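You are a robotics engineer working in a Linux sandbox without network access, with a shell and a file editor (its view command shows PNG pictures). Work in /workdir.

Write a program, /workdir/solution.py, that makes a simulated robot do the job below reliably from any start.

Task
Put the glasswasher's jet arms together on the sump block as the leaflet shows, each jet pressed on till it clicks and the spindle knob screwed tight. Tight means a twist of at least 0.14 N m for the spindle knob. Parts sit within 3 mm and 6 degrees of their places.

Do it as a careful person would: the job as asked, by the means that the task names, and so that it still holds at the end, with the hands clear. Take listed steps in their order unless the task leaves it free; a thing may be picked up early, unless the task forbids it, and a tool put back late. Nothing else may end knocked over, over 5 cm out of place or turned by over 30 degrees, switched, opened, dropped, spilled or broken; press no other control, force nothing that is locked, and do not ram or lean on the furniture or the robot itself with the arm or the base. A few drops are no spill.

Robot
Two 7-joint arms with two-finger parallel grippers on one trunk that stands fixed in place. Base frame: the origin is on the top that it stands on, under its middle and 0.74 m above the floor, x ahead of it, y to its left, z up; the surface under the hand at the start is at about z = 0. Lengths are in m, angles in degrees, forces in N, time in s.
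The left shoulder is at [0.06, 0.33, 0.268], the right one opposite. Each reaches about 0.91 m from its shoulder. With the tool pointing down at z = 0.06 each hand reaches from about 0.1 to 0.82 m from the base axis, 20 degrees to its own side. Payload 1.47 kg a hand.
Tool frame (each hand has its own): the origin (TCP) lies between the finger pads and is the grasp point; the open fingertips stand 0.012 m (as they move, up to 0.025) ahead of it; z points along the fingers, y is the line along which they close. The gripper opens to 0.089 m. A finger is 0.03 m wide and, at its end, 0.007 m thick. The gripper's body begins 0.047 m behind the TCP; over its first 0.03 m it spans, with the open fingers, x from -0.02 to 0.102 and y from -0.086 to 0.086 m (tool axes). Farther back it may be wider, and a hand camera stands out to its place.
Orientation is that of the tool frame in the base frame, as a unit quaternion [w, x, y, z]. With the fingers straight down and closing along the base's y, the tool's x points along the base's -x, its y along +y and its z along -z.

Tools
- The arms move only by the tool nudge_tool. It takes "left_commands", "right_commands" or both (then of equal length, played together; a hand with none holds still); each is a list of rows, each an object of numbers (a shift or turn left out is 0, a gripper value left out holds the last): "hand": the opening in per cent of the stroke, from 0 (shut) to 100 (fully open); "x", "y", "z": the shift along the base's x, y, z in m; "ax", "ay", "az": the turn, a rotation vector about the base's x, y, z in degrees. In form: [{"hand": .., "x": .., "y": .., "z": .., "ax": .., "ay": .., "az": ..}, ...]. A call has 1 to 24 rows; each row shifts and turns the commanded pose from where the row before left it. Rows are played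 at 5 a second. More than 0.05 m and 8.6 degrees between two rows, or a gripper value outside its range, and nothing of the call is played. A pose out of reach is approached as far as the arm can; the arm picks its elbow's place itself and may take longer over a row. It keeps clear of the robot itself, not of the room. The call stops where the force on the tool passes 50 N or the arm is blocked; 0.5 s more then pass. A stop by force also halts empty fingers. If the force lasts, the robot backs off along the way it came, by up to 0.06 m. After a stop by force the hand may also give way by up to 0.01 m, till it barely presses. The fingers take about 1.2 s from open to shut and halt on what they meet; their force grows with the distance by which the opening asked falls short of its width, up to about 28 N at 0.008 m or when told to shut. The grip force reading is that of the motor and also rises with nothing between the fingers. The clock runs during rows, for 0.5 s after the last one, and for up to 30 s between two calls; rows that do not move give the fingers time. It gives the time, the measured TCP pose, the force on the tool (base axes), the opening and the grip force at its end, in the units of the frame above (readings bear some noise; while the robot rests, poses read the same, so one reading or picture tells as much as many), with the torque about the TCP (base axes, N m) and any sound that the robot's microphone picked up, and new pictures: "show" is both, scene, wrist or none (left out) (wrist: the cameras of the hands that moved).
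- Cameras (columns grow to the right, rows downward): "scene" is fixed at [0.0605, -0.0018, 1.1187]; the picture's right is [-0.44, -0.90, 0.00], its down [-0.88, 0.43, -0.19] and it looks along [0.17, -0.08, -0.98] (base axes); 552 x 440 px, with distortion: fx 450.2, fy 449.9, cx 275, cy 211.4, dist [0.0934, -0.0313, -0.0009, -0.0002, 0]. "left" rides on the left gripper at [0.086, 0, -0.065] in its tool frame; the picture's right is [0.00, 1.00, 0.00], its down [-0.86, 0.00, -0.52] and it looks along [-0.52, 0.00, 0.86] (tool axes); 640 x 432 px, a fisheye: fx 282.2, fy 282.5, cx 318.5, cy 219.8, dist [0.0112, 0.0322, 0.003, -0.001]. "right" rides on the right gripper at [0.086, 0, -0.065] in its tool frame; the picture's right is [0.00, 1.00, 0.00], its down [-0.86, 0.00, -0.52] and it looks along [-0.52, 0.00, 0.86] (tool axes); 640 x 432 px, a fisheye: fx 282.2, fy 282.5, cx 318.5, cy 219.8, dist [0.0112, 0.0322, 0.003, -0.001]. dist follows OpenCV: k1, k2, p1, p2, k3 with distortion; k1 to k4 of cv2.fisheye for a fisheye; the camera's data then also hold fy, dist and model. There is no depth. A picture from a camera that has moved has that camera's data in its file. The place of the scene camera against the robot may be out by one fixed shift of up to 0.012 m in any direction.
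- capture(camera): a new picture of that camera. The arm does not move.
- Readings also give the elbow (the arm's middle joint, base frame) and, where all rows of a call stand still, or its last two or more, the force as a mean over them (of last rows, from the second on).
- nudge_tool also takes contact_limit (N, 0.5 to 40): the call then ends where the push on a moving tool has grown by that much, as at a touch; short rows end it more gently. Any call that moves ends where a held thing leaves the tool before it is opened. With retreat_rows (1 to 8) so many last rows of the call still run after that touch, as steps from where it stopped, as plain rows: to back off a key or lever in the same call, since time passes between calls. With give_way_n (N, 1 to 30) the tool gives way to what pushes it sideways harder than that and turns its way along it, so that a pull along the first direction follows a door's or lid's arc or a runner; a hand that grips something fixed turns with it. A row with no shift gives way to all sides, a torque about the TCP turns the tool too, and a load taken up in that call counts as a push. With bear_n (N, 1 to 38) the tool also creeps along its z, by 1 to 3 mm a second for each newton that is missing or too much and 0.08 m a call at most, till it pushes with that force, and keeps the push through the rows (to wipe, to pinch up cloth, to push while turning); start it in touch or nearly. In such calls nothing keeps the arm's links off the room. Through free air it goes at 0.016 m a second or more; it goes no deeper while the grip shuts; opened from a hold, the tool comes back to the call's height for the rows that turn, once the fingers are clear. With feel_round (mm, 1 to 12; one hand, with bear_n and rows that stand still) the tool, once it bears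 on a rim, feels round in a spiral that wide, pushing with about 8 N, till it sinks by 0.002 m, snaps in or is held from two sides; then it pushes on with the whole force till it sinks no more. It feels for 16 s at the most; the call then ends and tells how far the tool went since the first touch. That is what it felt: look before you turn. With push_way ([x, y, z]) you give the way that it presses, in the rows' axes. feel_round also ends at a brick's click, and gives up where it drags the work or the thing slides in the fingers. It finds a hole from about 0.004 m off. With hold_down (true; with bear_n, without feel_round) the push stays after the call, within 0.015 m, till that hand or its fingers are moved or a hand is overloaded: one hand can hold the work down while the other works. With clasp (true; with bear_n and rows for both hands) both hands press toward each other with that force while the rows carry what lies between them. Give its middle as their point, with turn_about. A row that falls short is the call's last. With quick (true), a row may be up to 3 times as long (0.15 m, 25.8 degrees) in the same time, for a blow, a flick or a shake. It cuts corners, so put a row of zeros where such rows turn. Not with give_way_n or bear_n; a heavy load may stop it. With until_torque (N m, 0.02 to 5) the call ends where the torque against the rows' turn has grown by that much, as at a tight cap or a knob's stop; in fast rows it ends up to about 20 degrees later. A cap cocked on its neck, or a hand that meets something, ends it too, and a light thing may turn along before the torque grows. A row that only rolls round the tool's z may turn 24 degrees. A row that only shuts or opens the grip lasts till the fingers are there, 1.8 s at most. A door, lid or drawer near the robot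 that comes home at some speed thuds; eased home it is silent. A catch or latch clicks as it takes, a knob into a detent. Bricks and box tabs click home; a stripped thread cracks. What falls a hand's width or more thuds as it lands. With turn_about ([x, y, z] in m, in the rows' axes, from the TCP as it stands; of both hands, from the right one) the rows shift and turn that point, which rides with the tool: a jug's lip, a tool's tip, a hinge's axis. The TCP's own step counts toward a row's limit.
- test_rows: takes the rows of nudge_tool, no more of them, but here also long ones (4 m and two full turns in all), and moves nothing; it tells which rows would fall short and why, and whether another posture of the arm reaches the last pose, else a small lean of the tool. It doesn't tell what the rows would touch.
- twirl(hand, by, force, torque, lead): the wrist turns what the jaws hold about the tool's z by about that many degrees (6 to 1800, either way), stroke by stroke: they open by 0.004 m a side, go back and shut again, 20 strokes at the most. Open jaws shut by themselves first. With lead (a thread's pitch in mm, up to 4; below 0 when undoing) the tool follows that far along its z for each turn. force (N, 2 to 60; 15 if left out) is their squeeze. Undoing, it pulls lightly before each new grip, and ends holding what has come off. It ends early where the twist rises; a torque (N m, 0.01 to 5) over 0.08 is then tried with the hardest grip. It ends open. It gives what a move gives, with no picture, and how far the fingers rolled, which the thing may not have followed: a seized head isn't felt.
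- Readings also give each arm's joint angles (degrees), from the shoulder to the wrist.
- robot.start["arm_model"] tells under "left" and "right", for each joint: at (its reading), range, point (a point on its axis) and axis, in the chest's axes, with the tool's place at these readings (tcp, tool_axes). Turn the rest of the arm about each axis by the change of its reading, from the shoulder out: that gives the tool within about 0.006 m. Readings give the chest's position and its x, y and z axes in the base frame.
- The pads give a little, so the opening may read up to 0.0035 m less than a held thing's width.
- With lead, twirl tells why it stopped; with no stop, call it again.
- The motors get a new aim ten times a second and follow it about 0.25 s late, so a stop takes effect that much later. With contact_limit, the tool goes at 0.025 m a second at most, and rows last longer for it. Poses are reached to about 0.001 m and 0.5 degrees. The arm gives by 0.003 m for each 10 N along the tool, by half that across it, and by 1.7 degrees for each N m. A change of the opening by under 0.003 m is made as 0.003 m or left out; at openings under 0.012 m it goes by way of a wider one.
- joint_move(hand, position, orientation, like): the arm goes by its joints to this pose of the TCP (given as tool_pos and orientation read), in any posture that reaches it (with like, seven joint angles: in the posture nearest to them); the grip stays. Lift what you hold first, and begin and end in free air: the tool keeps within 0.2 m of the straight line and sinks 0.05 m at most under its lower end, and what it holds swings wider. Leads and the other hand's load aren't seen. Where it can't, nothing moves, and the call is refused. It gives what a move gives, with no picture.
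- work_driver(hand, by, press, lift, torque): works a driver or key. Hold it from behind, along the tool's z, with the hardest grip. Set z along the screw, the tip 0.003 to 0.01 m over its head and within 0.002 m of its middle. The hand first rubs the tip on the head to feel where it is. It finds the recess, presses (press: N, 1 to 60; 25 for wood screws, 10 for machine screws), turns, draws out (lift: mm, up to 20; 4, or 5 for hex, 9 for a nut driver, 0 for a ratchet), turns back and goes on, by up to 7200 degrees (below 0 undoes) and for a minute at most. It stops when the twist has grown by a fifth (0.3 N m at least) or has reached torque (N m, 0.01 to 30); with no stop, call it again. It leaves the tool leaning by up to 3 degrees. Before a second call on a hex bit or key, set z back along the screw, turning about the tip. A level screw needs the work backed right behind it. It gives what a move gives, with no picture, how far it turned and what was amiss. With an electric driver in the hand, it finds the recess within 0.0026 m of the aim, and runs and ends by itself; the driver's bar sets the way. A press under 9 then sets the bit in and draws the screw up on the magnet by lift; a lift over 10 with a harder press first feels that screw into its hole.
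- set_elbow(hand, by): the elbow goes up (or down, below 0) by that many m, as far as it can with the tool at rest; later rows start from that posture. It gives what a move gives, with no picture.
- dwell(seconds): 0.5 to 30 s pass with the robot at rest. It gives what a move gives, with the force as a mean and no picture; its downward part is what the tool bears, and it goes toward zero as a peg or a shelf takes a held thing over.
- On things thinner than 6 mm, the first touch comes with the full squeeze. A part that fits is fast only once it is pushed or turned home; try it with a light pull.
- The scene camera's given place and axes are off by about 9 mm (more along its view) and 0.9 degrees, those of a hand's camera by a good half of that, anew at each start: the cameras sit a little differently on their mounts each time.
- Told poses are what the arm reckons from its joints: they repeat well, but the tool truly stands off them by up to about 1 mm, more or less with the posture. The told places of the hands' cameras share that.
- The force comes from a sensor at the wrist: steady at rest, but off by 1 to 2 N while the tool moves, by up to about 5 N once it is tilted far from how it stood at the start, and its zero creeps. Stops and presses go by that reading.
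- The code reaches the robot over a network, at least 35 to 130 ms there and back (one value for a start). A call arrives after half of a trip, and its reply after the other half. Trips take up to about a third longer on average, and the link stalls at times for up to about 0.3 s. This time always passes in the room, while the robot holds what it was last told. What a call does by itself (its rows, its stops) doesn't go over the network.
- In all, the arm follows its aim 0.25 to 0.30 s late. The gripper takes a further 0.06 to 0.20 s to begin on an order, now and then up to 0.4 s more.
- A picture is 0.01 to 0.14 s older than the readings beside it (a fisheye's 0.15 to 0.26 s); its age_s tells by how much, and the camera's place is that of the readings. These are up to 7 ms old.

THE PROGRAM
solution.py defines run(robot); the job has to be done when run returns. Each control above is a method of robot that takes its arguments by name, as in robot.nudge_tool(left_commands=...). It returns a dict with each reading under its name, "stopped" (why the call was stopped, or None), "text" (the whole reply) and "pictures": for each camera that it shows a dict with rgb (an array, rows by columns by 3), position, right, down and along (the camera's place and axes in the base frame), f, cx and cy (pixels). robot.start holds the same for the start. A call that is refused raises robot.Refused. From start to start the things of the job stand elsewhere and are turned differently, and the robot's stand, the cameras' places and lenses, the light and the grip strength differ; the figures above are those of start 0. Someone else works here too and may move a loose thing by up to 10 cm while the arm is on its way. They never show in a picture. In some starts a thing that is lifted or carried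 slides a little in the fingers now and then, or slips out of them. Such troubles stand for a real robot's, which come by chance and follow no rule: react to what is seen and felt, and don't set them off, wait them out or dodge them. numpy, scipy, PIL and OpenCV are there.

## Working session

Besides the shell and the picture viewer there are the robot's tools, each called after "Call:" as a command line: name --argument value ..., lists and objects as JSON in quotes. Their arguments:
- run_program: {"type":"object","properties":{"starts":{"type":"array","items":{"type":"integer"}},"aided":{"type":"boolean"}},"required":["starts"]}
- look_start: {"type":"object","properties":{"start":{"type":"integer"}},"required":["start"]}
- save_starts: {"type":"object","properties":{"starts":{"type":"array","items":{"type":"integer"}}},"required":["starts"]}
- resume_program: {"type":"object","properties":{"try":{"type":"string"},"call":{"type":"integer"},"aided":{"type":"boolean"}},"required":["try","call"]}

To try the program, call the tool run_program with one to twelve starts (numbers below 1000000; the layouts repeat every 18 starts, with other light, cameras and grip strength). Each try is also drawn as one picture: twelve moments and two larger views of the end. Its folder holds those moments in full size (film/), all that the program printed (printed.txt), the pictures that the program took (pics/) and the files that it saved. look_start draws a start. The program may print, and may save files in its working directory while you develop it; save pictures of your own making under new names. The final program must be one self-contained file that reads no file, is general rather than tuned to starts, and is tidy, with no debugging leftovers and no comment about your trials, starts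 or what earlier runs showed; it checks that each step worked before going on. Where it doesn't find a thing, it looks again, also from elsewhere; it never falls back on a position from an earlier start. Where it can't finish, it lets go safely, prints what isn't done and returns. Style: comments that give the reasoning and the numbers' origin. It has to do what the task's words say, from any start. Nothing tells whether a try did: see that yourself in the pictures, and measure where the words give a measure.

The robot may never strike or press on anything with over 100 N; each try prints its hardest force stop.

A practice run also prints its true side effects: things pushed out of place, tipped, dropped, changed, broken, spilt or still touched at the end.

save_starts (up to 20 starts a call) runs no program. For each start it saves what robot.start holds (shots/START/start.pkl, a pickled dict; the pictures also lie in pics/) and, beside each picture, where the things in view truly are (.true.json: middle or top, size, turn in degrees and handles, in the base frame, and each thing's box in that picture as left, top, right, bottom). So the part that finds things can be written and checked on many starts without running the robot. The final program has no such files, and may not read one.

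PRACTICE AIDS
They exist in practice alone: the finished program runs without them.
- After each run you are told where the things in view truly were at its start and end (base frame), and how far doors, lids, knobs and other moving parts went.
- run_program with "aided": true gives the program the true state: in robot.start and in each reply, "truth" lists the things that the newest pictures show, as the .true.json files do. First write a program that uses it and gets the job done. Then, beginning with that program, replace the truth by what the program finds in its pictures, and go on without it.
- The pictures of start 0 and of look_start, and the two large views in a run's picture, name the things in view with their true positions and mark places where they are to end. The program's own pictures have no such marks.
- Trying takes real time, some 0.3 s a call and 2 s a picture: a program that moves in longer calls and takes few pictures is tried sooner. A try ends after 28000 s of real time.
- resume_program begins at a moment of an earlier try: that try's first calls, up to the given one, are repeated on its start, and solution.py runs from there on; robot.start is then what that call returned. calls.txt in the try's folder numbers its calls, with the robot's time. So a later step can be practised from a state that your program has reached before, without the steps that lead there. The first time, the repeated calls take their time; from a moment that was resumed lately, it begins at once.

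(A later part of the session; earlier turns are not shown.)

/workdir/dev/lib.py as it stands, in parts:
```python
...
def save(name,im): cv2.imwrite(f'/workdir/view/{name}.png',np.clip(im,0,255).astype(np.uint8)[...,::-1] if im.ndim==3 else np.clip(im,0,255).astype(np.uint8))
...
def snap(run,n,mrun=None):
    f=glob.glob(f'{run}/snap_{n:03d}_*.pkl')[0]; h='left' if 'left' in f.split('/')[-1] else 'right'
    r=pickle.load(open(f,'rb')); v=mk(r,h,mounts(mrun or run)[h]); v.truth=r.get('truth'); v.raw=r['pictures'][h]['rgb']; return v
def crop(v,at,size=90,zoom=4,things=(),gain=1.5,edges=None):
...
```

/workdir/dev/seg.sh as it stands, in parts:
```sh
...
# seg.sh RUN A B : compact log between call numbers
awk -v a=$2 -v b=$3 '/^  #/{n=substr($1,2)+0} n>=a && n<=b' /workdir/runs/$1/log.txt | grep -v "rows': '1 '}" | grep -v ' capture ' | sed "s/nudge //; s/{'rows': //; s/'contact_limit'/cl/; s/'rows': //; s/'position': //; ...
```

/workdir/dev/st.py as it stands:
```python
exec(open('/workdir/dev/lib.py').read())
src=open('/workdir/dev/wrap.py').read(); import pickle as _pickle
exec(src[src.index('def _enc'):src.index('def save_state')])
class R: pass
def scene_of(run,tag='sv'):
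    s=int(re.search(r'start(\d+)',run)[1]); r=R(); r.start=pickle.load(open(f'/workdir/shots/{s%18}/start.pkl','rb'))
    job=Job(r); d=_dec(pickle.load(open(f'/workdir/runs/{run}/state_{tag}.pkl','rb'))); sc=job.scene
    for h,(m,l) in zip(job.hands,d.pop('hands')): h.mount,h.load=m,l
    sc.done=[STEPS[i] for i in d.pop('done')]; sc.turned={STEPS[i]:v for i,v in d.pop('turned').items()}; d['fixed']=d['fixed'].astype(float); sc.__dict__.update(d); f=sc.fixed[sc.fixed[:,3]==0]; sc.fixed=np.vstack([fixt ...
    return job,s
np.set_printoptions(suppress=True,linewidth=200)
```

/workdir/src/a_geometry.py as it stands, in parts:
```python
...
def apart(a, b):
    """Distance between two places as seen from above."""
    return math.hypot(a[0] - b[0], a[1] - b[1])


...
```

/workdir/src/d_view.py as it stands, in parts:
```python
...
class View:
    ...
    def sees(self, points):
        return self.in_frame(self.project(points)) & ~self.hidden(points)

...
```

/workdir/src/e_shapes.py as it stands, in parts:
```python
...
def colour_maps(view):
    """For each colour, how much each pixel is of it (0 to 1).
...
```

Call:
run_program --starts '[107,108,109,110,111,112,113,114]' --aided true

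```text
start 107: the program ran to its end; ended at 1457 s after 995 calls; force stops 0; side effects: none; picture: runs/035_start107/film.png
truly, at the start (base frame, m): filter middle [0.19, -0.256, 0.025], turned 136.0 degrees; overflow pipe middle [0.32, -0.619, 0.026], turned 30.0 degrees; slip ring middle [0.533, 0.153, 0.005], turned -112.0 degrees; slip ring middle [0.37, -0.104, 0.005], turned -153.0 degrees; wash arm middle [0.413, 0.251, 0.014], turned 85.0 degrees; spacer middle [0.173, -0.422, 0.011], turned -118.0 degrees; rinse arm middle [0.137, 0.172, 0.011], turned -147.0 degrees; blue jet middle [0.475, 0.011, 0.009], turned -105.0 degrees; blue jet middle [0.24, -0.111, 0.009], turned 89.0 degrees; blue jet middle [0.433, 0.068, 0.009], turned 33.0 degrees; blue jet middle [0.319, -0.083, 0.009], turned -75.0 degrees; blue jet middle [0.214, -0.175, 0.009], turned -145.0 degrees; blue jet middle [0.071, -0.128, 0.009], turned 72.0 degrees; red jet middle [0.374, -0.525, 0.009], turned 162.0 degrees; red jet middle [0.268, -0.58, 0.009], turned -109.0 degrees; spindle knob middle [0.433, -0.395, 0.008], turned 61.0 degrees
truly, at the end (base frame, m):

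start 108: the program ran to its end; ended at 844 s after 599 calls; force stops 0; side effects: none; picture: runs/035_start108/film.png
truly, at the start (base frame, m): filter middle [0.221, -0.498, 0.025], turned -133.0 degrees; overflow pipe middle [0.207, -0.087, 0.026], turned 68.0 degrees; slip ring middle [0.463, 0.136, 0.005], turned -168.0 degrees; slip ring middle [0.152, -0.084, 0.005], turned -115.0 degrees; wash arm middle [0.399, 0.279, 0.014], turned -90.0 degrees; spacer middle [0.434, -0.355, 0.011], turned 149.0 degrees; rinse arm middle [0.302, 0.332, 0.011], turned -96.0 degrees; blue jet middle [0.442, -0.17, 0.009], turned 25.0 degrees; blue jet middle [0.378, 0.032, 0.009], turned 113.0 degrees; blue jet middle [0.294, 0.139, 0.009], turned 133.0 degrees; blue jet middle [0.229, 0.207, 0.009], turned 94.0 degrees; blue jet middle [0.064, -0.085, 0.009], turned -17.0 degrees; blue jet middle [0.587, 0.217, 0.009], turned 114.0 degrees; red jet middle [0.419, -0.102, 0.009], turned 79.0 degrees; red jet middle [0.224, -0.387, 0.009], turned -75.0 degrees; spindle knob middle [0.154, -0.204, 0.008], turned 27.0 degrees
truly, at the end (base frame, m): filter middle [0.12, 0.12, 0.025], turned -173.0 degrees; overflow pipe middle [0.262, 0.04, 0.012], turned 129.0 degrees; slip ring middle [0.463, 0.136, 0.005], turned -168.0 degrees; slip ring middle [0.45, -0.57, 0.005], turned -171.0 degrees; wash arm middle [0.399, 0.279, 0.014], turned -90.0 degrees; spacer middle [0.3, -0.57, 0.011], turned 122.0 degrees; rinse arm middle [0.302, 0.332, 0.011], turned -96.0 degrees; blue jet middle [0.442, -0.17, 0.009], turned 25.0 degrees; blue jet middle [0.378, 0.032, 0.009], turned 113.0 degrees; blue jet middle [0.294, 0.139, 0.009], turned 133.0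 degrees; blue jet middle [0.229, 0.207, 0.009], turned 94.0 degrees; blue jet middle [0.064, -0.085, 0.009], turned -17.0 degrees; blue jet middle [0.587, 0.217, 0.009], turned 114.0 degrees; red jet middle [0.419, -0.102, 0.009], turned 79.0 degrees; red jet middle [0.166, -0.449, 0.009], turned -155.0 degrees; spindle knob middle [0.181, 0.031, 0.008], turned 44.0 degrees

start 109: the program ran to its end; ended at 901 s after 599 calls; force stops 0; side effects: sa nut on the floor; picture: runs/035_start109/film.png
truly, at the start (base frame, m): filter middle [0.405, -0.444, 0.025], turned 139.0 degrees; overflow pipe middle [0.293, -0.37, 0.026], turned -96.0 degrees; slip ring middle [0.364, -0.02, 0.005], turned -92.0 degrees; slip ring middle [0.424, 0.053, 0.005], turned 126.0 degrees; wash arm middle [0.459, 0.344, 0.014], turned -94.0 degrees; spacer middle [0.242, -0.317, 0.011], turned -22.0 degrees; rinse arm middle [0.33, 0.27, 0.011], turned -101.0 degrees; blue jet middle [0.176, 0.026, 0.009], turned -111.0 degrees; blue jet middle [0.424, -0.06, 0.009], turned 112.0 degrees; blue jet middle [0.217, -0.22, 0.009], turned -116.0 degrees; blue jet middle [0.209, 0.176, 0.009], turned -24.0 degrees; blue jet middle [0.135, 0.277, 0.009], turned -73.0 degrees; blue jet middle [0.083, -0.139, 0.009], turned -125.0 degrees; red jet middle [0.418, -0.158, 0.009], turned -58.0 degrees; red jet middle [0.128, -0.18, 0.009], turned 155.0 degrees; spindle knob middle [0.174, -0.44, 0.008], turned -131.0 degrees
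truly, at the end (base frame, m): filter middle [0.404, -0.208, 0.024], turned 4.0 degrees; overflow pipe middle [0.31, -0.405, 0.012], turned 50.0 degrees; slip ring middle [0.48, -0.57, 0.005], turned 9.0 degrees; slip ring middle [0.424, 0.053, 0.005], turned 126.0 degrees; wash arm middle [0.459, 0.344, 0.014], turned -94.0 degrees; spacer middle [0.121, 0.121, 0.011], turned -94.0 degrees; rinse arm middle [0.33, 0.27, 0.011], turned -101.0 degrees; blue jet middle [0.176, 0.026, 0.009], turned -111.0 degrees; blue jet middle [0.424, -0.06, 0.009], turned 112.0 degrees; blue jet middle [0.217, -0.22, 0.009], turned -116.0 degrees; blue jet middle [0.209, 0.176, 0.009], turned -24.0 degrees; blue jet middle [0.135, 0.277, 0.009], turned -73.0 degrees; blue jet middle [0.083, -0.139, 0.009], turned -125.0 degrees; red jet middle [0.36, 0.51, 0.009], turned 116.0 degrees; red jet middle [0.128, -0.18, 0.009], turned 155.0 degrees; spindle knob middle [-0.054, -0.678, -0.725], turned 122.0 degrees

start 110: the program ran to its end; ended at 1413 s after 900 calls; force stops 0; side effects: none; picture: runs/035_start110/film.png
truly, at the start (base frame, m): filter middle [0.215, -0.342, 0.025], turned 130.0 degrees; overflow pipe middle [0.419, -0.435, 0.026], turned 52.0 degrees; slip ring middle [0.161, 0.205, 0.005], turned 75.0 degrees; slip ring middle [0.098, -0.064, 0.005], turned -2.0 degrees; wash arm middle [0.56, 0.297, 0.014], turned 64.0 degrees; spacer middle [0.368, -0.372, 0.011], turned -35.0 degrees; rinse arm middle [0.368, 0.315, 0.011], turned 65.0 degrees; blue jet middle [0.296, -0.017, 0.009], turned -155.0 degrees; blue jet middle [0.187, -0.155, 0.009], turned 30.0 degrees; blue jet middle [0.365, 0.062, 0.009], turned -13.0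 degrees; blue jet middle [0.219, -0.016, 0.009], turned -44.0 degrees; blue jet middle [0.327, 0.164, 0.009], turned 95.0 degrees; blue jet middle [0.441, -0.204, 0.009], turned -33.0 degrees; red jet middle [0.221, -0.409, 0.009], turned 154.0 degrees; red jet middle [0.192, -0.108, 0.009], turned -36.0 degrees; spindle knob middle [0.328, -0.424, 0.008], turned -15.0 degrees
truly, at the end (base frame, m): filter middle [0.215, -0.342, 0.025], turned 130.0 degrees; overflow pipe middle [0.316, -0.229, 0.032], turned 76.0 degrees; slip ring middle [0.161, 0.205, 0.005], turned 75.0 degrees; slip ring middle [0.511, -0.511, 0.005], turned -90.0 degrees; wash arm middle [0.56, 0.297, 0.014], turned 64.0 degrees; spacer middle [0.511, 0.45, 0.011], turned -88.0 degrees; rinse arm middle [0.368, 0.315, 0.011], turned 65.0 degrees; blue jet middle [0.296, -0.017, 0.009], turned -155.0 degrees; blue jet middle [0.187, -0.155, 0.009], turned 30.0 degrees; blue jet middle [0.365, 0.062, 0.009], turned -13.0 degrees; blue jet middle [0.219, -0.016, 0.009], turned -44.0 degrees; blue jet middle [0.304, 0.182, 0.009], turned 99.0 degrees; blue jet middle [0.441, -0.204, 0.009], turned -33.0 degrees; red jet middle [0.221, -0.409, 0.009], turned 154.0 degrees; red jet middle [0.39, -0.571, 0.009], turned -148.0 degrees; spindle knob middle [0.121, 0.09, 0.008], turned 161.0 degrees

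start 111: the program ran to its end; ended at 983 s after 710 calls; force stops 0; side effects: none; picture: runs/035_start111/film.png
truly, at the start (base frame, m): filter middle [0.273, -0.347, 0.025], turned 36.0 degrees; overflow pipe middle [0.426, -0.184, 0.026], turned 178.0 degrees; slip ring middle [0.289, 0.123, 0.005], turned 45.0 degrees; slip ring middle [0.259, 0.248, 0.005], turned -16.0 degrees; wash arm middle [0.47, 0.264, 0.014], turned -115.0 degrees; spacer middle [0.396, -0.359, 0.011], turned 140.0 degrees; rinse arm middle [0.351, 0.246, 0.011], turned -91.0 degrees; blue jet middle [0.378, 0.048, 0.009], turned -155.0 degrees; blue jet middle [0.128, -0.006, 0.009], turned -165.0 degrees; blue jet middle [0.165, -0.138, 0.009], turned -117.0 degrees; blue jet middle [0.218, -0.249, 0.009], turned -29.0 degrees; blue jet middle [0.106, 0.14, 0.009], turned 26.0 degrees; blue jet middle [0.219, -0.009, 0.009], turned 75.0 degrees; red jet middle [0.122, -0.064, 0.009], turned -109.0 degrees; red jet middle [0.343, -0.415, 0.009], turned 112.0 degrees; spindle knob middle [0.291, -0.532, 0.008], turned -66.0 degrees
truly, at the end (base frame, m):

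start 112: the program ran to its end; ended at 1171 s after 750 calls; force stops 0; side effects: none; picture: runs/035_start112/film.png
truly, at the start (base frame, m): filter middle [0.439, -0.162, 0.025], turned -172.0 degrees; overflow pipe middle [0.3, -0.074, 0.026], turned 4.0 degrees; slip ring middle [0.33, -0.004, 0.005], turned -155.0 degrees; slip ring middle [0.213, 0.005, 0.005], turned -6.0 degrees; wash arm middle [0.439, 0.212, 0.014], turned -90.0 degrees; spacer middle [0.223, -0.407, 0.011], turned 171.0 degrees; rinse arm middle [0.258, 0.288, 0.011], turned 72.0 degrees; blue jet middle [0.379, 0.029, 0.009], turned 64.0 degrees; blue jet middle [0.362, -0.054, 0.009], turned 14.0 degrees; blue jet middle [0.129, -0.116, 0.009], turned -35.0 degrees; blue jet middle [0.35, 0.149, 0.009], turned -4.0 degrees; blue jet middle [0.412, -0.083, 0.009], turned -15.0 degrees; blue jet middle [0.207, -0.248, 0.009], turned -121.0 degrees; red jet middle [0.206, -0.475, 0.009], turned 67.0 degrees; red jet middle [0.361, -0.521, 0.009], turned 160.0 degrees; spindle knob middle [0.162, -0.26, 0.008], turned -105.0 degrees
truly, at the end (base frame, m): filter middle [0.471, -0.05, 0.025], turned 157.0 degrees; overflow pipe middle [0.54, 0.269, 0.026], turned -16.0 degrees; slip ring middle [0.33, -0.004, 0.005], turned -155.0 degrees; slip ring middle [0.449, -0.6, 0.005], turned -109.0 degrees; wash arm middle [0.439, 0.212, 0.014], turned -90.0 degrees; spacer middle [0.223, -0.407, 0.011], turned 171.0 degrees; rinse arm middle [0.258, 0.288, 0.011], turned 72.0 degrees; blue jet middle [0.379, 0.029, 0.009], turned 64.0 degrees; blue jet middle [0.362, -0.054, 0.009], turned 14.0 degrees; blue jet middle [0.129, -0.116, 0.009], turned -35.0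 degrees; blue jet middle [0.35, 0.149, 0.009], turned -4.0 degrees; blue jet middle [0.412, -0.083, 0.009], turned -15.0 degrees; blue jet middle [0.207, -0.248, 0.009], turned -121.0 degrees; red jet middle [0.206, -0.475, 0.009], turned 67.0 degrees; red jet middle [0.51, -0.54, 0.009], turned 163.0 degrees; spindle knob middle [0.09, -0.014, 0.008], turned -156.0 degrees

start 113: the program ran to its end; ended at 1448 s after 1015 calls; force stops 0; side effects: sa filter on the floor; picture: runs/035_start113/film.png
truly, at the start (base frame, m): filter middle [0.175, -0.205, 0.025], turned -1.0 degrees; overflow pipe middle [0.339, -0.383, 0.026], turned -179.0 degrees; slip ring middle [0.297, 0.041, 0.005], turned -166.0 degrees; slip ring middle [0.108, 0.117, 0.005], turned -111.0 degrees; wash arm middle [0.399, 0.268, 0.014], turned -91.0 degrees; spacer middle [0.426, -0.265, 0.011], turned -7.0 degrees; rinse arm middle [0.307, 0.306, 0.011], turned -73.0 degrees; blue jet middle [0.147, -0.026, 0.009], turned 56.0 degrees; blue jet middle [0.49, 0.27, 0.009], turned -147.0 degrees; blue jet middle [0.234, -0.146, 0.009], turned 88.0 degrees; blue jet middle [0.423, -0.098, 0.009], turned 2.0 degrees; blue jet middle [0.2, -0.087, 0.009], turned -116.0 degrees; blue jet middle [0.359, 0.073, 0.009], turned 170.0 degrees; red jet middle [0.49, -0.454, 0.009], turned -46.0 degrees; red jet middle [0.121, -0.165, 0.009], turned -107.0 degrees; spindle knob middle [0.194, -0.404, 0.008], turned -95.0 degrees
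truly, at the end (base frame, m): overflow pipe middle [0.372, -0.583, 0.012], turned -172.0 degrees; slip ring middle [0.512, -0.541, 0.005], turned 93.0 degrees; slip ring middle [0.108, 0.117, 0.005], turned -111.0 degrees; wash arm middle [0.399, 0.268, 0.014], turned -91.0 degrees; spacer middle [0.426, -0.265, 0.011], turned -7.0 degrees; rinse arm middle [0.307, 0.306, 0.011], turned -73.0 degrees; blue jet middle [0.147, -0.026, 0.009], turned 56.0 degrees; blue jet middle [0.49, 0.27, 0.009], turned -147.0 degrees; blue jet middle [0.234, -0.146, 0.009], turned 88.0 degrees; blue jet middle [0.423, -0.098, 0.009], turned 2.0 degrees; blue jet middle [0.2, -0.087, 0.009], turned -116.0 degrees; blue jet middle [0.359, 0.073, 0.009], turned 170.0 degrees; red jet middle [0.51, -0.42, 0.009], turned 17.0 degrees; red jet middle [0.121, -0.165, 0.009], turned -107.0 degrees; spindle knob middle [0.39, -0.39, 0.008], turned -60.0 degrees

start 114: the program ran to its end; ended at 1273 s after 851 calls; force stops 0; side effects: none; picture: runs/035_start114/film.png
truly, at the start (base frame, m): filter middle [0.53, -0.538, 0.025], turned -137.0 degrees; overflow pipe middle [0.217, -0.581, 0.026], turned -107.0 degrees; slip ring middle [0.277, 0.034, 0.005], turned 43.0 degrees; slip ring middle [0.212, 0.154, 0.005], turned 19.0 degrees; wash arm middle [0.42, 0.312, 0.014], turned 79.0 degrees; spacer middle [0.303, -0.378, 0.011], turned 36.0 degrees; rinse arm middle [0.336, 0.248, 0.011], turned -91.0 degrees; blue jet middle [0.443, -0.188, 0.009], turned -161.0 degrees; blue jet middle [0.45, 0.056, 0.009], turned -10.0 degrees; blue jet middle [0.229, -0.027, 0.009], turned -7.0 degrees; blue jet middle [0.174, -0.07, 0.009], turned -142.0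 degrees; blue jet middle [0.442, -0.059, 0.009], turned 135.0 degrees; blue jet middle [0.159, 0.065, 0.009], turned 164.0 degrees; red jet middle [0.431, -0.348, 0.009], turned -77.0 degrees; red jet middle [0.125, -0.266, 0.009], turned -145.0 degrees; spindle knob middle [0.522, -0.438, 0.008], turned 125.0 degrees
truly, at the end (base frame, m): filter middle [0.45, -0.54, 0.025], turned 109.0 degrees; overflow pipe middle [0.046, -0.7, 0.012], turned -51.0 degrees; slip ring middle [0.36, -0.48, 0.005], turned -30.0 degrees; slip ring middle [0.212, 0.154, 0.005], turned 19.0 degrees; wash arm middle [0.42, 0.312, 0.014], turned 79.0 degrees; spacer middle [0.54, 0.3, 0.011], turned -112.0 degrees; rinse arm middle [0.336, 0.248, 0.011], turned -91.0 degrees; blue jet middle [0.443, -0.188, 0.009], turned -161.0 degrees; blue jet middle [0.45, 0.056, 0.009], turned -10.0 degrees; blue jet middle [0.144, -0.047, 0.009], turned -3.0 degrees; blue jet middle [0.174, -0.07, 0.009], turned -142.0 degrees; blue jet middle [0.442, -0.059, 0.009], turned 135.0 degrees; blue jet middle [0.159, 0.065, 0.009], turned 164.0 degrees; red jet middle [0.431, -0.348, 0.009], turned -77.0 degrees; red jet middle [0.123, -0.266, 0.009], turned -145.0 degrees; spindle knob middle [0.375, -0.292, 0.04], turned 135.0 degrees
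```

```bash
cd /workdir && cat > dev/dr.sh <<'E'
#!/bin/bash
cd /workdir/runs; for r in $1*; do echo "== $r"; awk '/^STEP [0-9]/{on=0} /^DROPPED/{on=1; printf "%s |", $0; next} !on && /^Trouble|^Not/{print "   pre:",$0} /^TRUTH/{t=$0; gsub(/TRUTH|[(),]/,"",t); printf "%s |", t} on && /^PICK/{printf " P(%s,t%s,l%s)", substr($0,match($0,/ (left|right) /)+1,1), $(NF-4), $NF} on && /^SETDOWN/{printf " S%s",$NF} on && /^Trouble/{sub(/Trouble: /,""); printf " {%s}", substr($0,1,38)} /^RESULT/{print " => "$NF; on=0} /^Traceback/{print}' $r/log.txt; done
E
chmod +x dev/dr.sh; dev/dr.sh 035 | sed 's/DROPPED //; s/  */ /g; s/ 0.29 *\]/]/'
```

```text
== 035_start107
filter at [ 0.285 -0.244] | [] | {no filter is to be seen.} {no filter is to be seen.} {no filter is to be seen.} => False
spindle knob at [ 0.397 -0.351] | [] | P(r,t0,l-0) P(r,t180,l8) S-60 P(r,t90,l15) P(r,t180,l8) {the fingers did not close on the spind} P(r,t0,l-0) P(r,t180,l-0) S0 P(r,t180,l15) {the spindle knob is no longer between } P(r,t90,l15) P(r,t0,l22) S22 P(r,t0,l-0) => True
slip ring at [ 0.344 -0.199] | [] | P(r,t0,l-0) => True
spacer at [ 0.375 -0.086] | [] | P(r,t0,l-0) => True
red jet at [ 0.357 -0.434] | [] | P(r,t0,l-0) => True
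== 035_start108
 pre: Trouble: the overflow pipe has slid in the fingers.
overflow pipe at [ 0.237 -0.068] | [[0.262 0.04 0.012] 129.0 90] | P(r,t0,l-0) {the overflow pipe is not where it was.} P(r,t0,l-0) {the overflow pipe is not where it was.} P(r,t0,l-0) {the overflow pipe is not where it was.} => False
slip ring at [ 0.238 -0.126] | [[0.463 0.136 0.005] -168.0 0 [0.229 -0.118 0.005] -121.0 180] | P(r,t0,l-0) => True
filter at [ 0.231 -0.466] | [[0.114 -0.57 0.024] -66.0 87] | P(r,t86,l15) S-60 P(r,t0,l-0) => True
spacer at [ 0.42 -0.33] | [[0.377 -0.356 0.011] 172.0 0] | P(r,t0,l-0) => True
spindle knob at [ 0.254 -0.193] | [[0.194 -0.457 0.008] -61.0 0] | P(r,t0,l8) => True
== 035_start109
filter at [ 0.37 -0.322] | [[0.404 -0.208 0.024] 4.0 87] | P(r,t86,l8) {the fingers met something beside the f} P(r,t86,l-0) {the fingers met something beside the f} P(r,t86,l-0) {the fingers met something beside the f} => False
spindle knob at [ 0.251 -0.425] | [] | {no hand can take the part.} {no hand can take the part.} {no hand can take the part.} => False
spacer at [ 0.292 -0.233 0.272] | [[0.168 -0.467 0.011] -174.0 0] | P(r,t0,l15) => True
red jet at [ 0.378 -0.162] | [[0.43 -0.167 0.008] -177.0 88 [0.128 -0.18 0.009] 155.0 0] | P(r,t0,l-0) P(l,t90,l8) S-60 P(l,t0,l-0) => True
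slip ring at [ 0.343 -0.1] | [[0.355 0.01 0.005] 89.0 180 [0.424 0.053 0.005] 126.0 0] | P(r,t0,l-0) => True
== 035_start110
 pre: Trouble: the fingers did not close on the red jet as they should.
red jet at [ 0.225 -0.074] | [[0.221 -0.409 0.009] 154.0 0 [0.194 -0.044 0.009] -58.0 0] | P(r,t0,l-0) => True
overflow pipe at [ 0.373 -0.304] | [[0.316 -0.229 0.032] 76.0 53] | P(r,t0,l-0) {the overflow pipe is not where it was.} {no overflow pipe is to be seen.} {no overflow pipe is to be seen.} => False
spindle knob at [ 0.327 -0.271] | [[0.359 -0.535 0.008] 43.0 180] | P(r,t0,l-0) P(r,t180,l-0) S0 P(r,t180,l15) S-60 P(r,t90,l8) {the spindle knob is not where it was.} P(r,t0,l-0) => True
spacer at [ 0.351 -0.295] | [[0.322 0.168 0.013] -37.0 90] | P(r,t0,l-0) P(l,t90,l-0) S0 P(l,t90,l8) S-60 P(l,t0,l-0) => True
slip ring at [ 0.2 -0.11] | [[0.161 0.205 0.005] 75.0 0 [0.156 -0.052 0.005] -4.0 180] | P(r,t0,l-0) => True
== 035_start111
slip ring at [0.298 0.055] | [[0.315 0.079 0.005] -83.0 180 [0.259 0.248 0.005] -16.0 0] | P(r,t0,l-0) => True
spindle knob at [ 0.308 -0.351] | [] | P(l,t0,l-0) P(l,t180,l-0) S0 P(l,t180,l8) {the fingers did not close on the spind} P(l,t0,l-0) P(l,t180,l15) S-60 P(l,t90,l8) S-60 P(l,t0,l-0) => True
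overflow pipe at [ 0.416 -0.182] | [] | P(l,t0,l-0) {the overflow pipe is not where it was.} P(l,t0,l-0) {the overflow pipe is not where it was.} P(l,t0,l-0) {the overflow pipe is not where it was.} => False
filter at [ 0.308 -0.33] | [] | P(l,t86,l15) S-60 P(l,t0,l-0) => True
spacer at [ 0.356 -0.25] | [] | {no hand can take the part.} {no hand can take the part.} {no hand can take the part.} => False
== 035_start112
red jet at [ 0.357 -0.469] | [[0.206 -0.475 0.009] 67.0 0 [0.359 -0.472 0.009] 173.0 0] | P(r,t0,l-0) => True
overflow pipe at [ 0.308 -0.109] | [[0.302 -0.059 0.012] -5.0 90] | P(r,t0,l-0) {the overflow pipe is not where it was.} P(r,t0,l-0) {the overflow pipe is not where it was.} P(r,t0,l-0) P(l,t90,l8) S-60 P(l,t0,l-0) => True
slip ring at [ 0.258 -0.082] | [[0.33 -0.004 0.005] -155.0 0 [0.167 -0.018 0.005] -10.0 0] | P(r,t0,l-0) => True
 pre: Trouble: the fingers did not close on the spindle knob as they should.
 pre: Trouble: no hand can take the part.
 pre: Trouble: no hand can take the part.
 pre: Not done: first grab spindle knob
filter at [ 0.398 -0.182] | [[0.471 -0.05 0.025] 157.0 180] | {no filter is to be seen.} {no filter is to be seen.} {no filter is to be seen.} => False
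== 035_start113
 pre: Trouble: the fingers did not close on the slip ring as they should.
slip ring at [ 0.353 -0.083] | [[0.379 -0.041 0.009] -174.0 14 [0.108 0.117 0.005] -111.0 0] | P(r,t0,l-0) => True
filter at [ 0.239 -0.167] | [[0.469 -0.182 -0.716] 50.0 87] | {no filter is to be seen.} {no filter is to be seen.} {no filter is to be seen.} => False
red jet at [ 0.407 -0.31] | [[0.343 -0.423 0.009] -47.0 0 [0.121 -0.165 0.009] -107.0 0] | P(r,t0,l-0) => True
overflow pipe at [ 0.338 -0.36] | [[0.372 -0.583 0.012] -172.0 90] | P(r,t0,l-0) {the overflow pipe is not where it was.} P(r,t0,l-0) {the overflow pipe is not where it was.} P(r,t0,l-0) {the overflow pipe is not where it was.} => False
spindle knob at [ 0.267 -0.407] | [[0.066 -0.632 0.008] -71.0 180] | P(r,t0,l-0) P(r,t180,l15) S-60 P(r,t90,l8) {the spindle knob is not where it was.} P(r,t0,l-0) => True
== 035_start114
slip ring at [ 0.303 -0.098] | [[0.348 -0.058 0.005] 60.0 0 [0.212 0.154 0.005] 19.0 0] | P(r,t0,l-0) => True
spacer at [ 0.308 -0.348] | [[0.213 0.006 0.013] -104.0 90] | P(r,t0,l-0) P(l,t90,l8) S-60 P(l,t0,l-0) => True
filter at [ 0.507 -0.501] | [[0.424 -0.771 0.025] -134.0 0] | P(r,t0,l22) S22 P(r,t0,l-0) => True
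spindle knob at [ 0.455 -0.361] | [[0.375 -0.292 0.04] 135.0 0] | {no hand can take the part.} P(l,t0,l-55) P(r,t180,l33) {the spindle knob is not where it was.} {no hand can take the part.} => False
overflow pipe at [ 0.234 -0.525] | [[0.046 -0.7 0.012] -51.0 90] | P(r,t0,l-0) {the overflow pipe is not where it was.} P(r,t0,l-0) {the overflow pipe is not where it was.} P(r,t0,l-0) {the overflow pipe is not where it was.} => False
```

```bash
cd /workdir && awk '/^STEP 3/{on=1} /^STEP 4/{on=0} on' runs/035_start112/log.txt | grep -v "^FIT\|rows': '1 '}\|capture\|hand=100" | grep -v "joint . {'position': \[0.[0-9]*, -\?0.[0-9]*, 0.\(28\|3[0-9]*\)\]" | sed "s/nudge //; s/{'rows': //; s/ T\[[^]]*\]//; s/, / /g; s/SURVEY.*\(spindle knob [^;]*\).*/SURVEY \1/" | cut -c1-220 | head -40; for r in 107 111; do grep SURVEY runs/035_start$r/log.txt | sed -n '2p;$p' | cut -c1-600; done
```

```text
STEP 3 spindle knob
  #394 joint l {'position': [0.221 -0.214 0.29]} -> [221.3 -213.2 290.0] F[-0.4 -0.2 0.1] w88.4 g0 t571  
  #395 l '1  hand=46'} -> [220.4 -213.8 289.9] F[-0.5 -0.1 0.2] w40.8 g0 t573  
  #396 test_rows left '1 x-53.3 y-44.7 z-259.5'}: left hand would fall short: row 1 (row 1: the arm would meet the other arm; short by 0.2 m and 0.0 degrees; another posture of the arm reaches the last pose)
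  #397 joint l {'position': [0.221 -0.214 0.29]} -> [220.5 -213.7 289.9] F[-0.3 -0.1 0.2] w40.8 g0 t575  
  #398 l '1  hand=46'} -> [220.6 -213.7 289.9] F[-0.3 -0.2 0.1] w40.8 g0 t576  
  #399 test_rows left '1 x-53.3 y-44.7 z-259.5'}: left hand would fall short: row 1 (row 1: the arm would meet the other arm; short by 0.2 m and 0.0 degrees; another posture of the arm reaches the last pose)
  #400 joint l {'position': [0.243 -0.273 0.22]} -> [243.2 -273.1 219.2] F[0.1 -0.3 0.3] w40.8 g0 t578  
  #401 l '1  hand=46'} -> [243.3 -273.0 219.5] F[0.2 -0.3 0.3] w40.8 g0 t579  
PICK spindle knob left [ 0.167 -0.259 -0.   ] tilt 0 yaw -190 lean 22
  #403 l '4 x-48 y+8.4 z-120.6'} -> [194.8 -264.5 100.0] F[0.3 -0.3 0.6] w40.8 g0 t580  
  #407 l '2 x-22.6 y+2.1 z-50.2'} -> [172.1 -262.2 49.5] F[-0.1 -0.5 0.8] w40.8 g0 t584  
  #408 l {'contact_limit': 5 'rows': '1 x-7.1 y+1.2 z-17.8'} -> [165.0 -260.5 32.0] F[0.2 -0.3 -0.1] w40.8 g0 t585  
  #409 l '1  hand=0'} -> [165.1 -260.5 32.0] F[0.0 -0.2 0.3] w28.9 g28 t586  
  #410 l '6 x+75 y-13.2 z+188.6'} -> [240.1 -274.0 219.9] F[0.2 -0.7 0.8] w28.9 g28 t588  
SETDOWN spindle knob 22
  #412 joint l {'position': [0.203 -0.091 0.29]} -> [203.0 -91.4 290.1] F[0.1 -0.1 -0.2] w28.9 g28 t593  
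  #414 l '7 x-47.1 y+81.5 z-233'} -> [155.2 -9.6 56.1] F[0.4 0.1 -0.5] w28.9 g28 t595  
  #415 l '1 x-5.1 y+8.7 z-7'} -> [150.8 -1.6 50.7] F[0.1 -0.4 -0.1] w28.9 g28 t596  
  #416 l {'contact_limit': 3 'rows': '10 z-20'} -> [150.6 -1.0 32.0] F[0.4 0.0 0.3] w28.9 g28 t599 row 10: TOUCH 
  #417 l '1  hand=45'} -> [150.6 -1.0 31.9] F[0.4 -0.1 0.0] w40.0 g0 t600  
  #418 l '7 x+50.8 y-89.8 z+258'} -> [201.3 -90.0 290.9] F[0.2 0.0 -0.2] w40.0 g0 t602  
LEFT AT [ 0.15 -0.    0.  ] 0
  #423 joint r {'position': [0.15 -0.0 0.29]} -> [149.8 -0.6 290.0] F[0.0 0.2 0.2] w44.5 g0 t613  
  #424 r '1  hand=46'} -> [149.9 -0.6 290.0] F[0.0 0.0 0.0] w40.3 g0 t615  
PICK spindle knob right [ 0.15 -0.    0.  ] tilt 0 yaw -110 lean -0
  #426 r '5 z-195'} -> [151.1 -0.1 95.5] F[0.2 0.3 -0.1] w40.3 g0 t617  
  #430 r '2 x-0.8 y+2.5 z-50.2'} -> [149.5 2.4 44.3] F[0.1 0.3 -0.1] w40.3 g0 t621  
  #431 r {'contact_limit': 5 'rows': '1 z-17.8'} -> [149.6 2.3 27.3] F[0.1 0.1 0.1] w40.3 g0 t622  
  #432 r '1  hand=0'} -> [149.6 2.3 27.4] F[0.0 0.2 0.1] w0.0 g20 t624  
  #433 r '1  hand=46'} -> [149.6 2.4 27.3] F[0.2 0.0 0.0] w40.0 g0 t625  
Trouble: the fingers did not close on the spindle knob as they should.
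  #434 r '7 z+263'} -> [149.0 2.1 290.1] F[0.2 0.1 0.1] w40.0 g0 t627  
SURVEY spindle knob [726 564] -240 MISSING []
Trouble: no hand can take the part.
SURVEY spindle knob [733 577] 0 MISSING []
Trouble: no hand can take the part.
Not done: first grab spindle knob
SURVEY block [ 325 -267] -90; leaflet [ 510 -288] 0; wash arm [414 251] 86; rinse arm [138 171] 33; spindle knob [ 433 -395]; overflow pipe [ 320 -618]; blue jet [433  68]; blue jet [475  11]; blue jet [319 -82]; blue jet [ 242 -110]; spacer [ 173 -422]; blue jet [  72 -127]; blue jet [167  93]; slip ring [535 153]; red jet [ 374 -525]; red jet [ 266 -579]; slip ring [ 370 -103] MISSING ['filter']
SURVEY block [ 325 -267] -90; leaflet [ 510 -288] 0; wash arm [414 251] 86; rinse arm [137 170] 33; spindle knob [ 450 -600]; overflow pipe [ 320 -618]; blue jet [433  68]; blue jet [475  11]; blue jet [ 358 -142]; blue jet [ 241 -110]; slip ring [535 153]; spacer [331  32]; blue jet [  72 -127]; blue jet [167  92]; red jet [ 373 -504]; red jet [ 267 -579]; slip ring [148  -3] MISSING ['filter']
SURVEY block [ 325 -168] -90; leaflet [ 495 -159] 0; wash arm [470 264] 65; rinse arm [351 246] 89; blue jet [378  48]; overflow pipe [ 426 -184]; spacer [ 397 -360]; spindle knob [ 291 -531]; blue jet [220  -8]; slip ring [258 249]; blue jet [130  -4]; blue jet [109 141]; blue jet [ 220 -248]; slip ring [315  80]; filter [ 274 -348]; blue jet [ 168 -137]; red jet [ 342 -416]; red jet [125 -62] MISSING []
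SURVEY block [ 325 -168] -90; leaflet [ 495 -159] 0; wash arm [469 264] 65; rinse arm [351 245] 89; spindle knob [479 480]; blue jet [378  48]; filter [360 540]; blue jet [108 140]; blue jet [220  -8]; slip ring [259 248]; blue jet [ 220 -247]; blue jet [131  -5]; blue jet [ 167 -137]; spacer [ 384 -733]; red jet [ 343 -416]; slip ring [ 481 -570]; red jet [125 -63]; overflow pipe [473 460] MISSING []
```

```bash
cd /workdir && cat > dev/t_c9e.py <<'E'
exec(open('/workdir/dev/st.py').read())
def after(run,pat,k=0):
    L=open(run+'/log.txt').read().split('\n'); i=[j for j,l in enumerate(L) if re.match(pat,l)][k]
    j=next(j for j in range(i,len(L)) if L[j].startswith('SURVEY'))
    return [int(x.split()[0][1:]) for x in L[i:j] if ' capture ' in x]
if __name__=='__main__':
    rows=[]
    for run,pat,at in (('runs/035_start109','DROPPED filter',(0.404,-0.208,0.02)),('runs/035_start112','DROPPED filter',(0.471,-0.05,0.02)),('runs/035_start112','STEP 3',(0.09,-0.014,0.01))):
        vs=[snap(run,n) for n in after(run,pat)]; vs=sorted([v for v in vs if v.sees(np.array([at]))[0]],key=lambda v:apart(v.pos,at))[:4]
        ims=[crop(v,at,55,3) for v in vs]; rows.append(np.hstack(ims+[ims[0]*0]*(4-len(ims))))
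    save('c9e',np.vstack(rows))
E
python dev/t_c9e.py
```

```text
(no output)
```

View /workdir/view/c9e.png

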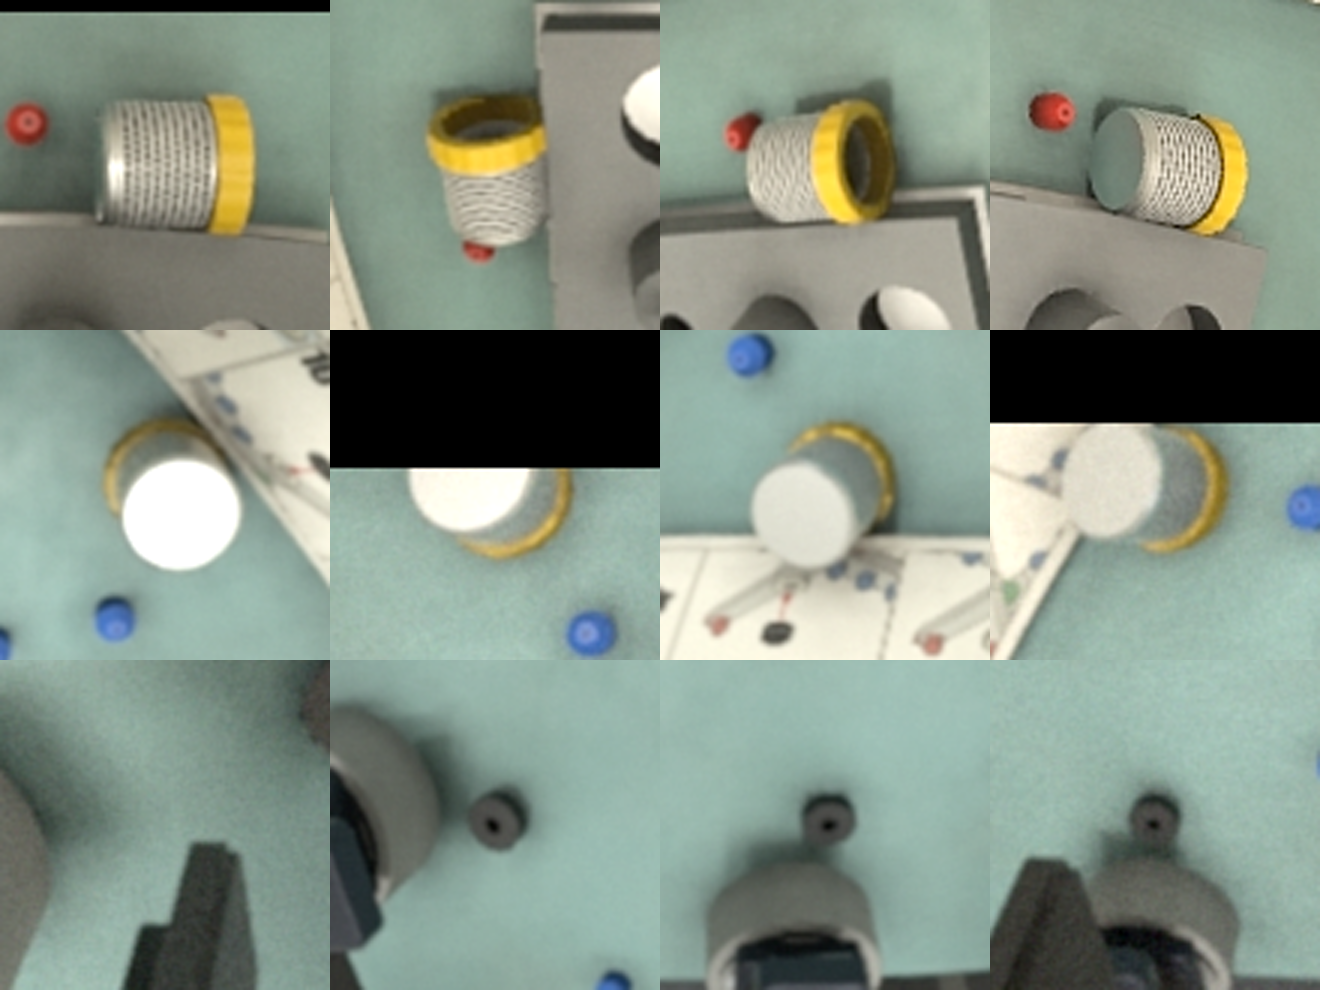

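```bash
cd /workdir && cat > dev/t_c9f.py <<'E'
__name__='x'; exec(open('/workdir/dev/t_c9e.py').read())
rows=[]
for run,pat,at in (('runs/035_start112','STEP 3',(0.09,-0.014,0.01)),('runs/035_start108','DROPPED overflow',(0.262,0.04,0.012)),('runs/035_start113','DROPPED overflow',(0.372,-0.583,0.012)),('runs/035_start114','DROPPED overflow',(0.046,-0.7,0.012))):
    vs=[snap(run,n) for n in after(run,pat)]; vs=sorted([v for v in vs if v.sees(np.array([at]))[0] and v.pos[2]>0.25],key=lambda v:apart(v.pos,at))[:3]
    ims=[]
    for v in vs:
        ims.append(crop(v,at,55,2)); v.raw=(np.dstack([colour_maps(v)['black']]*3)*170).astype(np.uint8); ims.append(crop(v,at,55,2))
    rows.append(np.hstack(ims+[ims[0]*0]*(6-len(ims))))
save('c9f',np.vstack(rows))
E
python dev/t_c9f.py
```

```text
Traceback (most recent call last):
  File "/workdir/dev/t_c9f.py", line 1, in <module>
    __name__='x'; exec(open('/workdir/dev/t_c9e.py').read())
                  ~~~~^^^^^^^^^^^^^^^^^^^^^^^^^^^^^^^^^^^^^^
  File "<string>", line 1, in <module>
  File "<string>", line 1, in <module>
  File "<string>", line 2, in <module>
  File "/workdir/src/i_scene.py", line 3, in <module>
    @dataclass(frozen=True, eq=False)
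     ~~~~~~~~~^^^^^^^^^^^^^^^^^^^^^^^
AttributeError: 'NoneType' object has no attribute '__dict__'. Did you mean: '__dir__'?
```

View /workdir/view/c9f.png

```text
The path /workdir/view/c9f.png does not exist. Please provide a valid path.
```

```bash
cd /workdir && sed -n 2,5p dev/t_c9e.py >> dev/st.py && sed -i "1s/.*/exec(open('\/workdir\/dev\/st.py').read())/" dev/t_c9f.py && python dev/t_c9f.py
```

```text
(no output)
```

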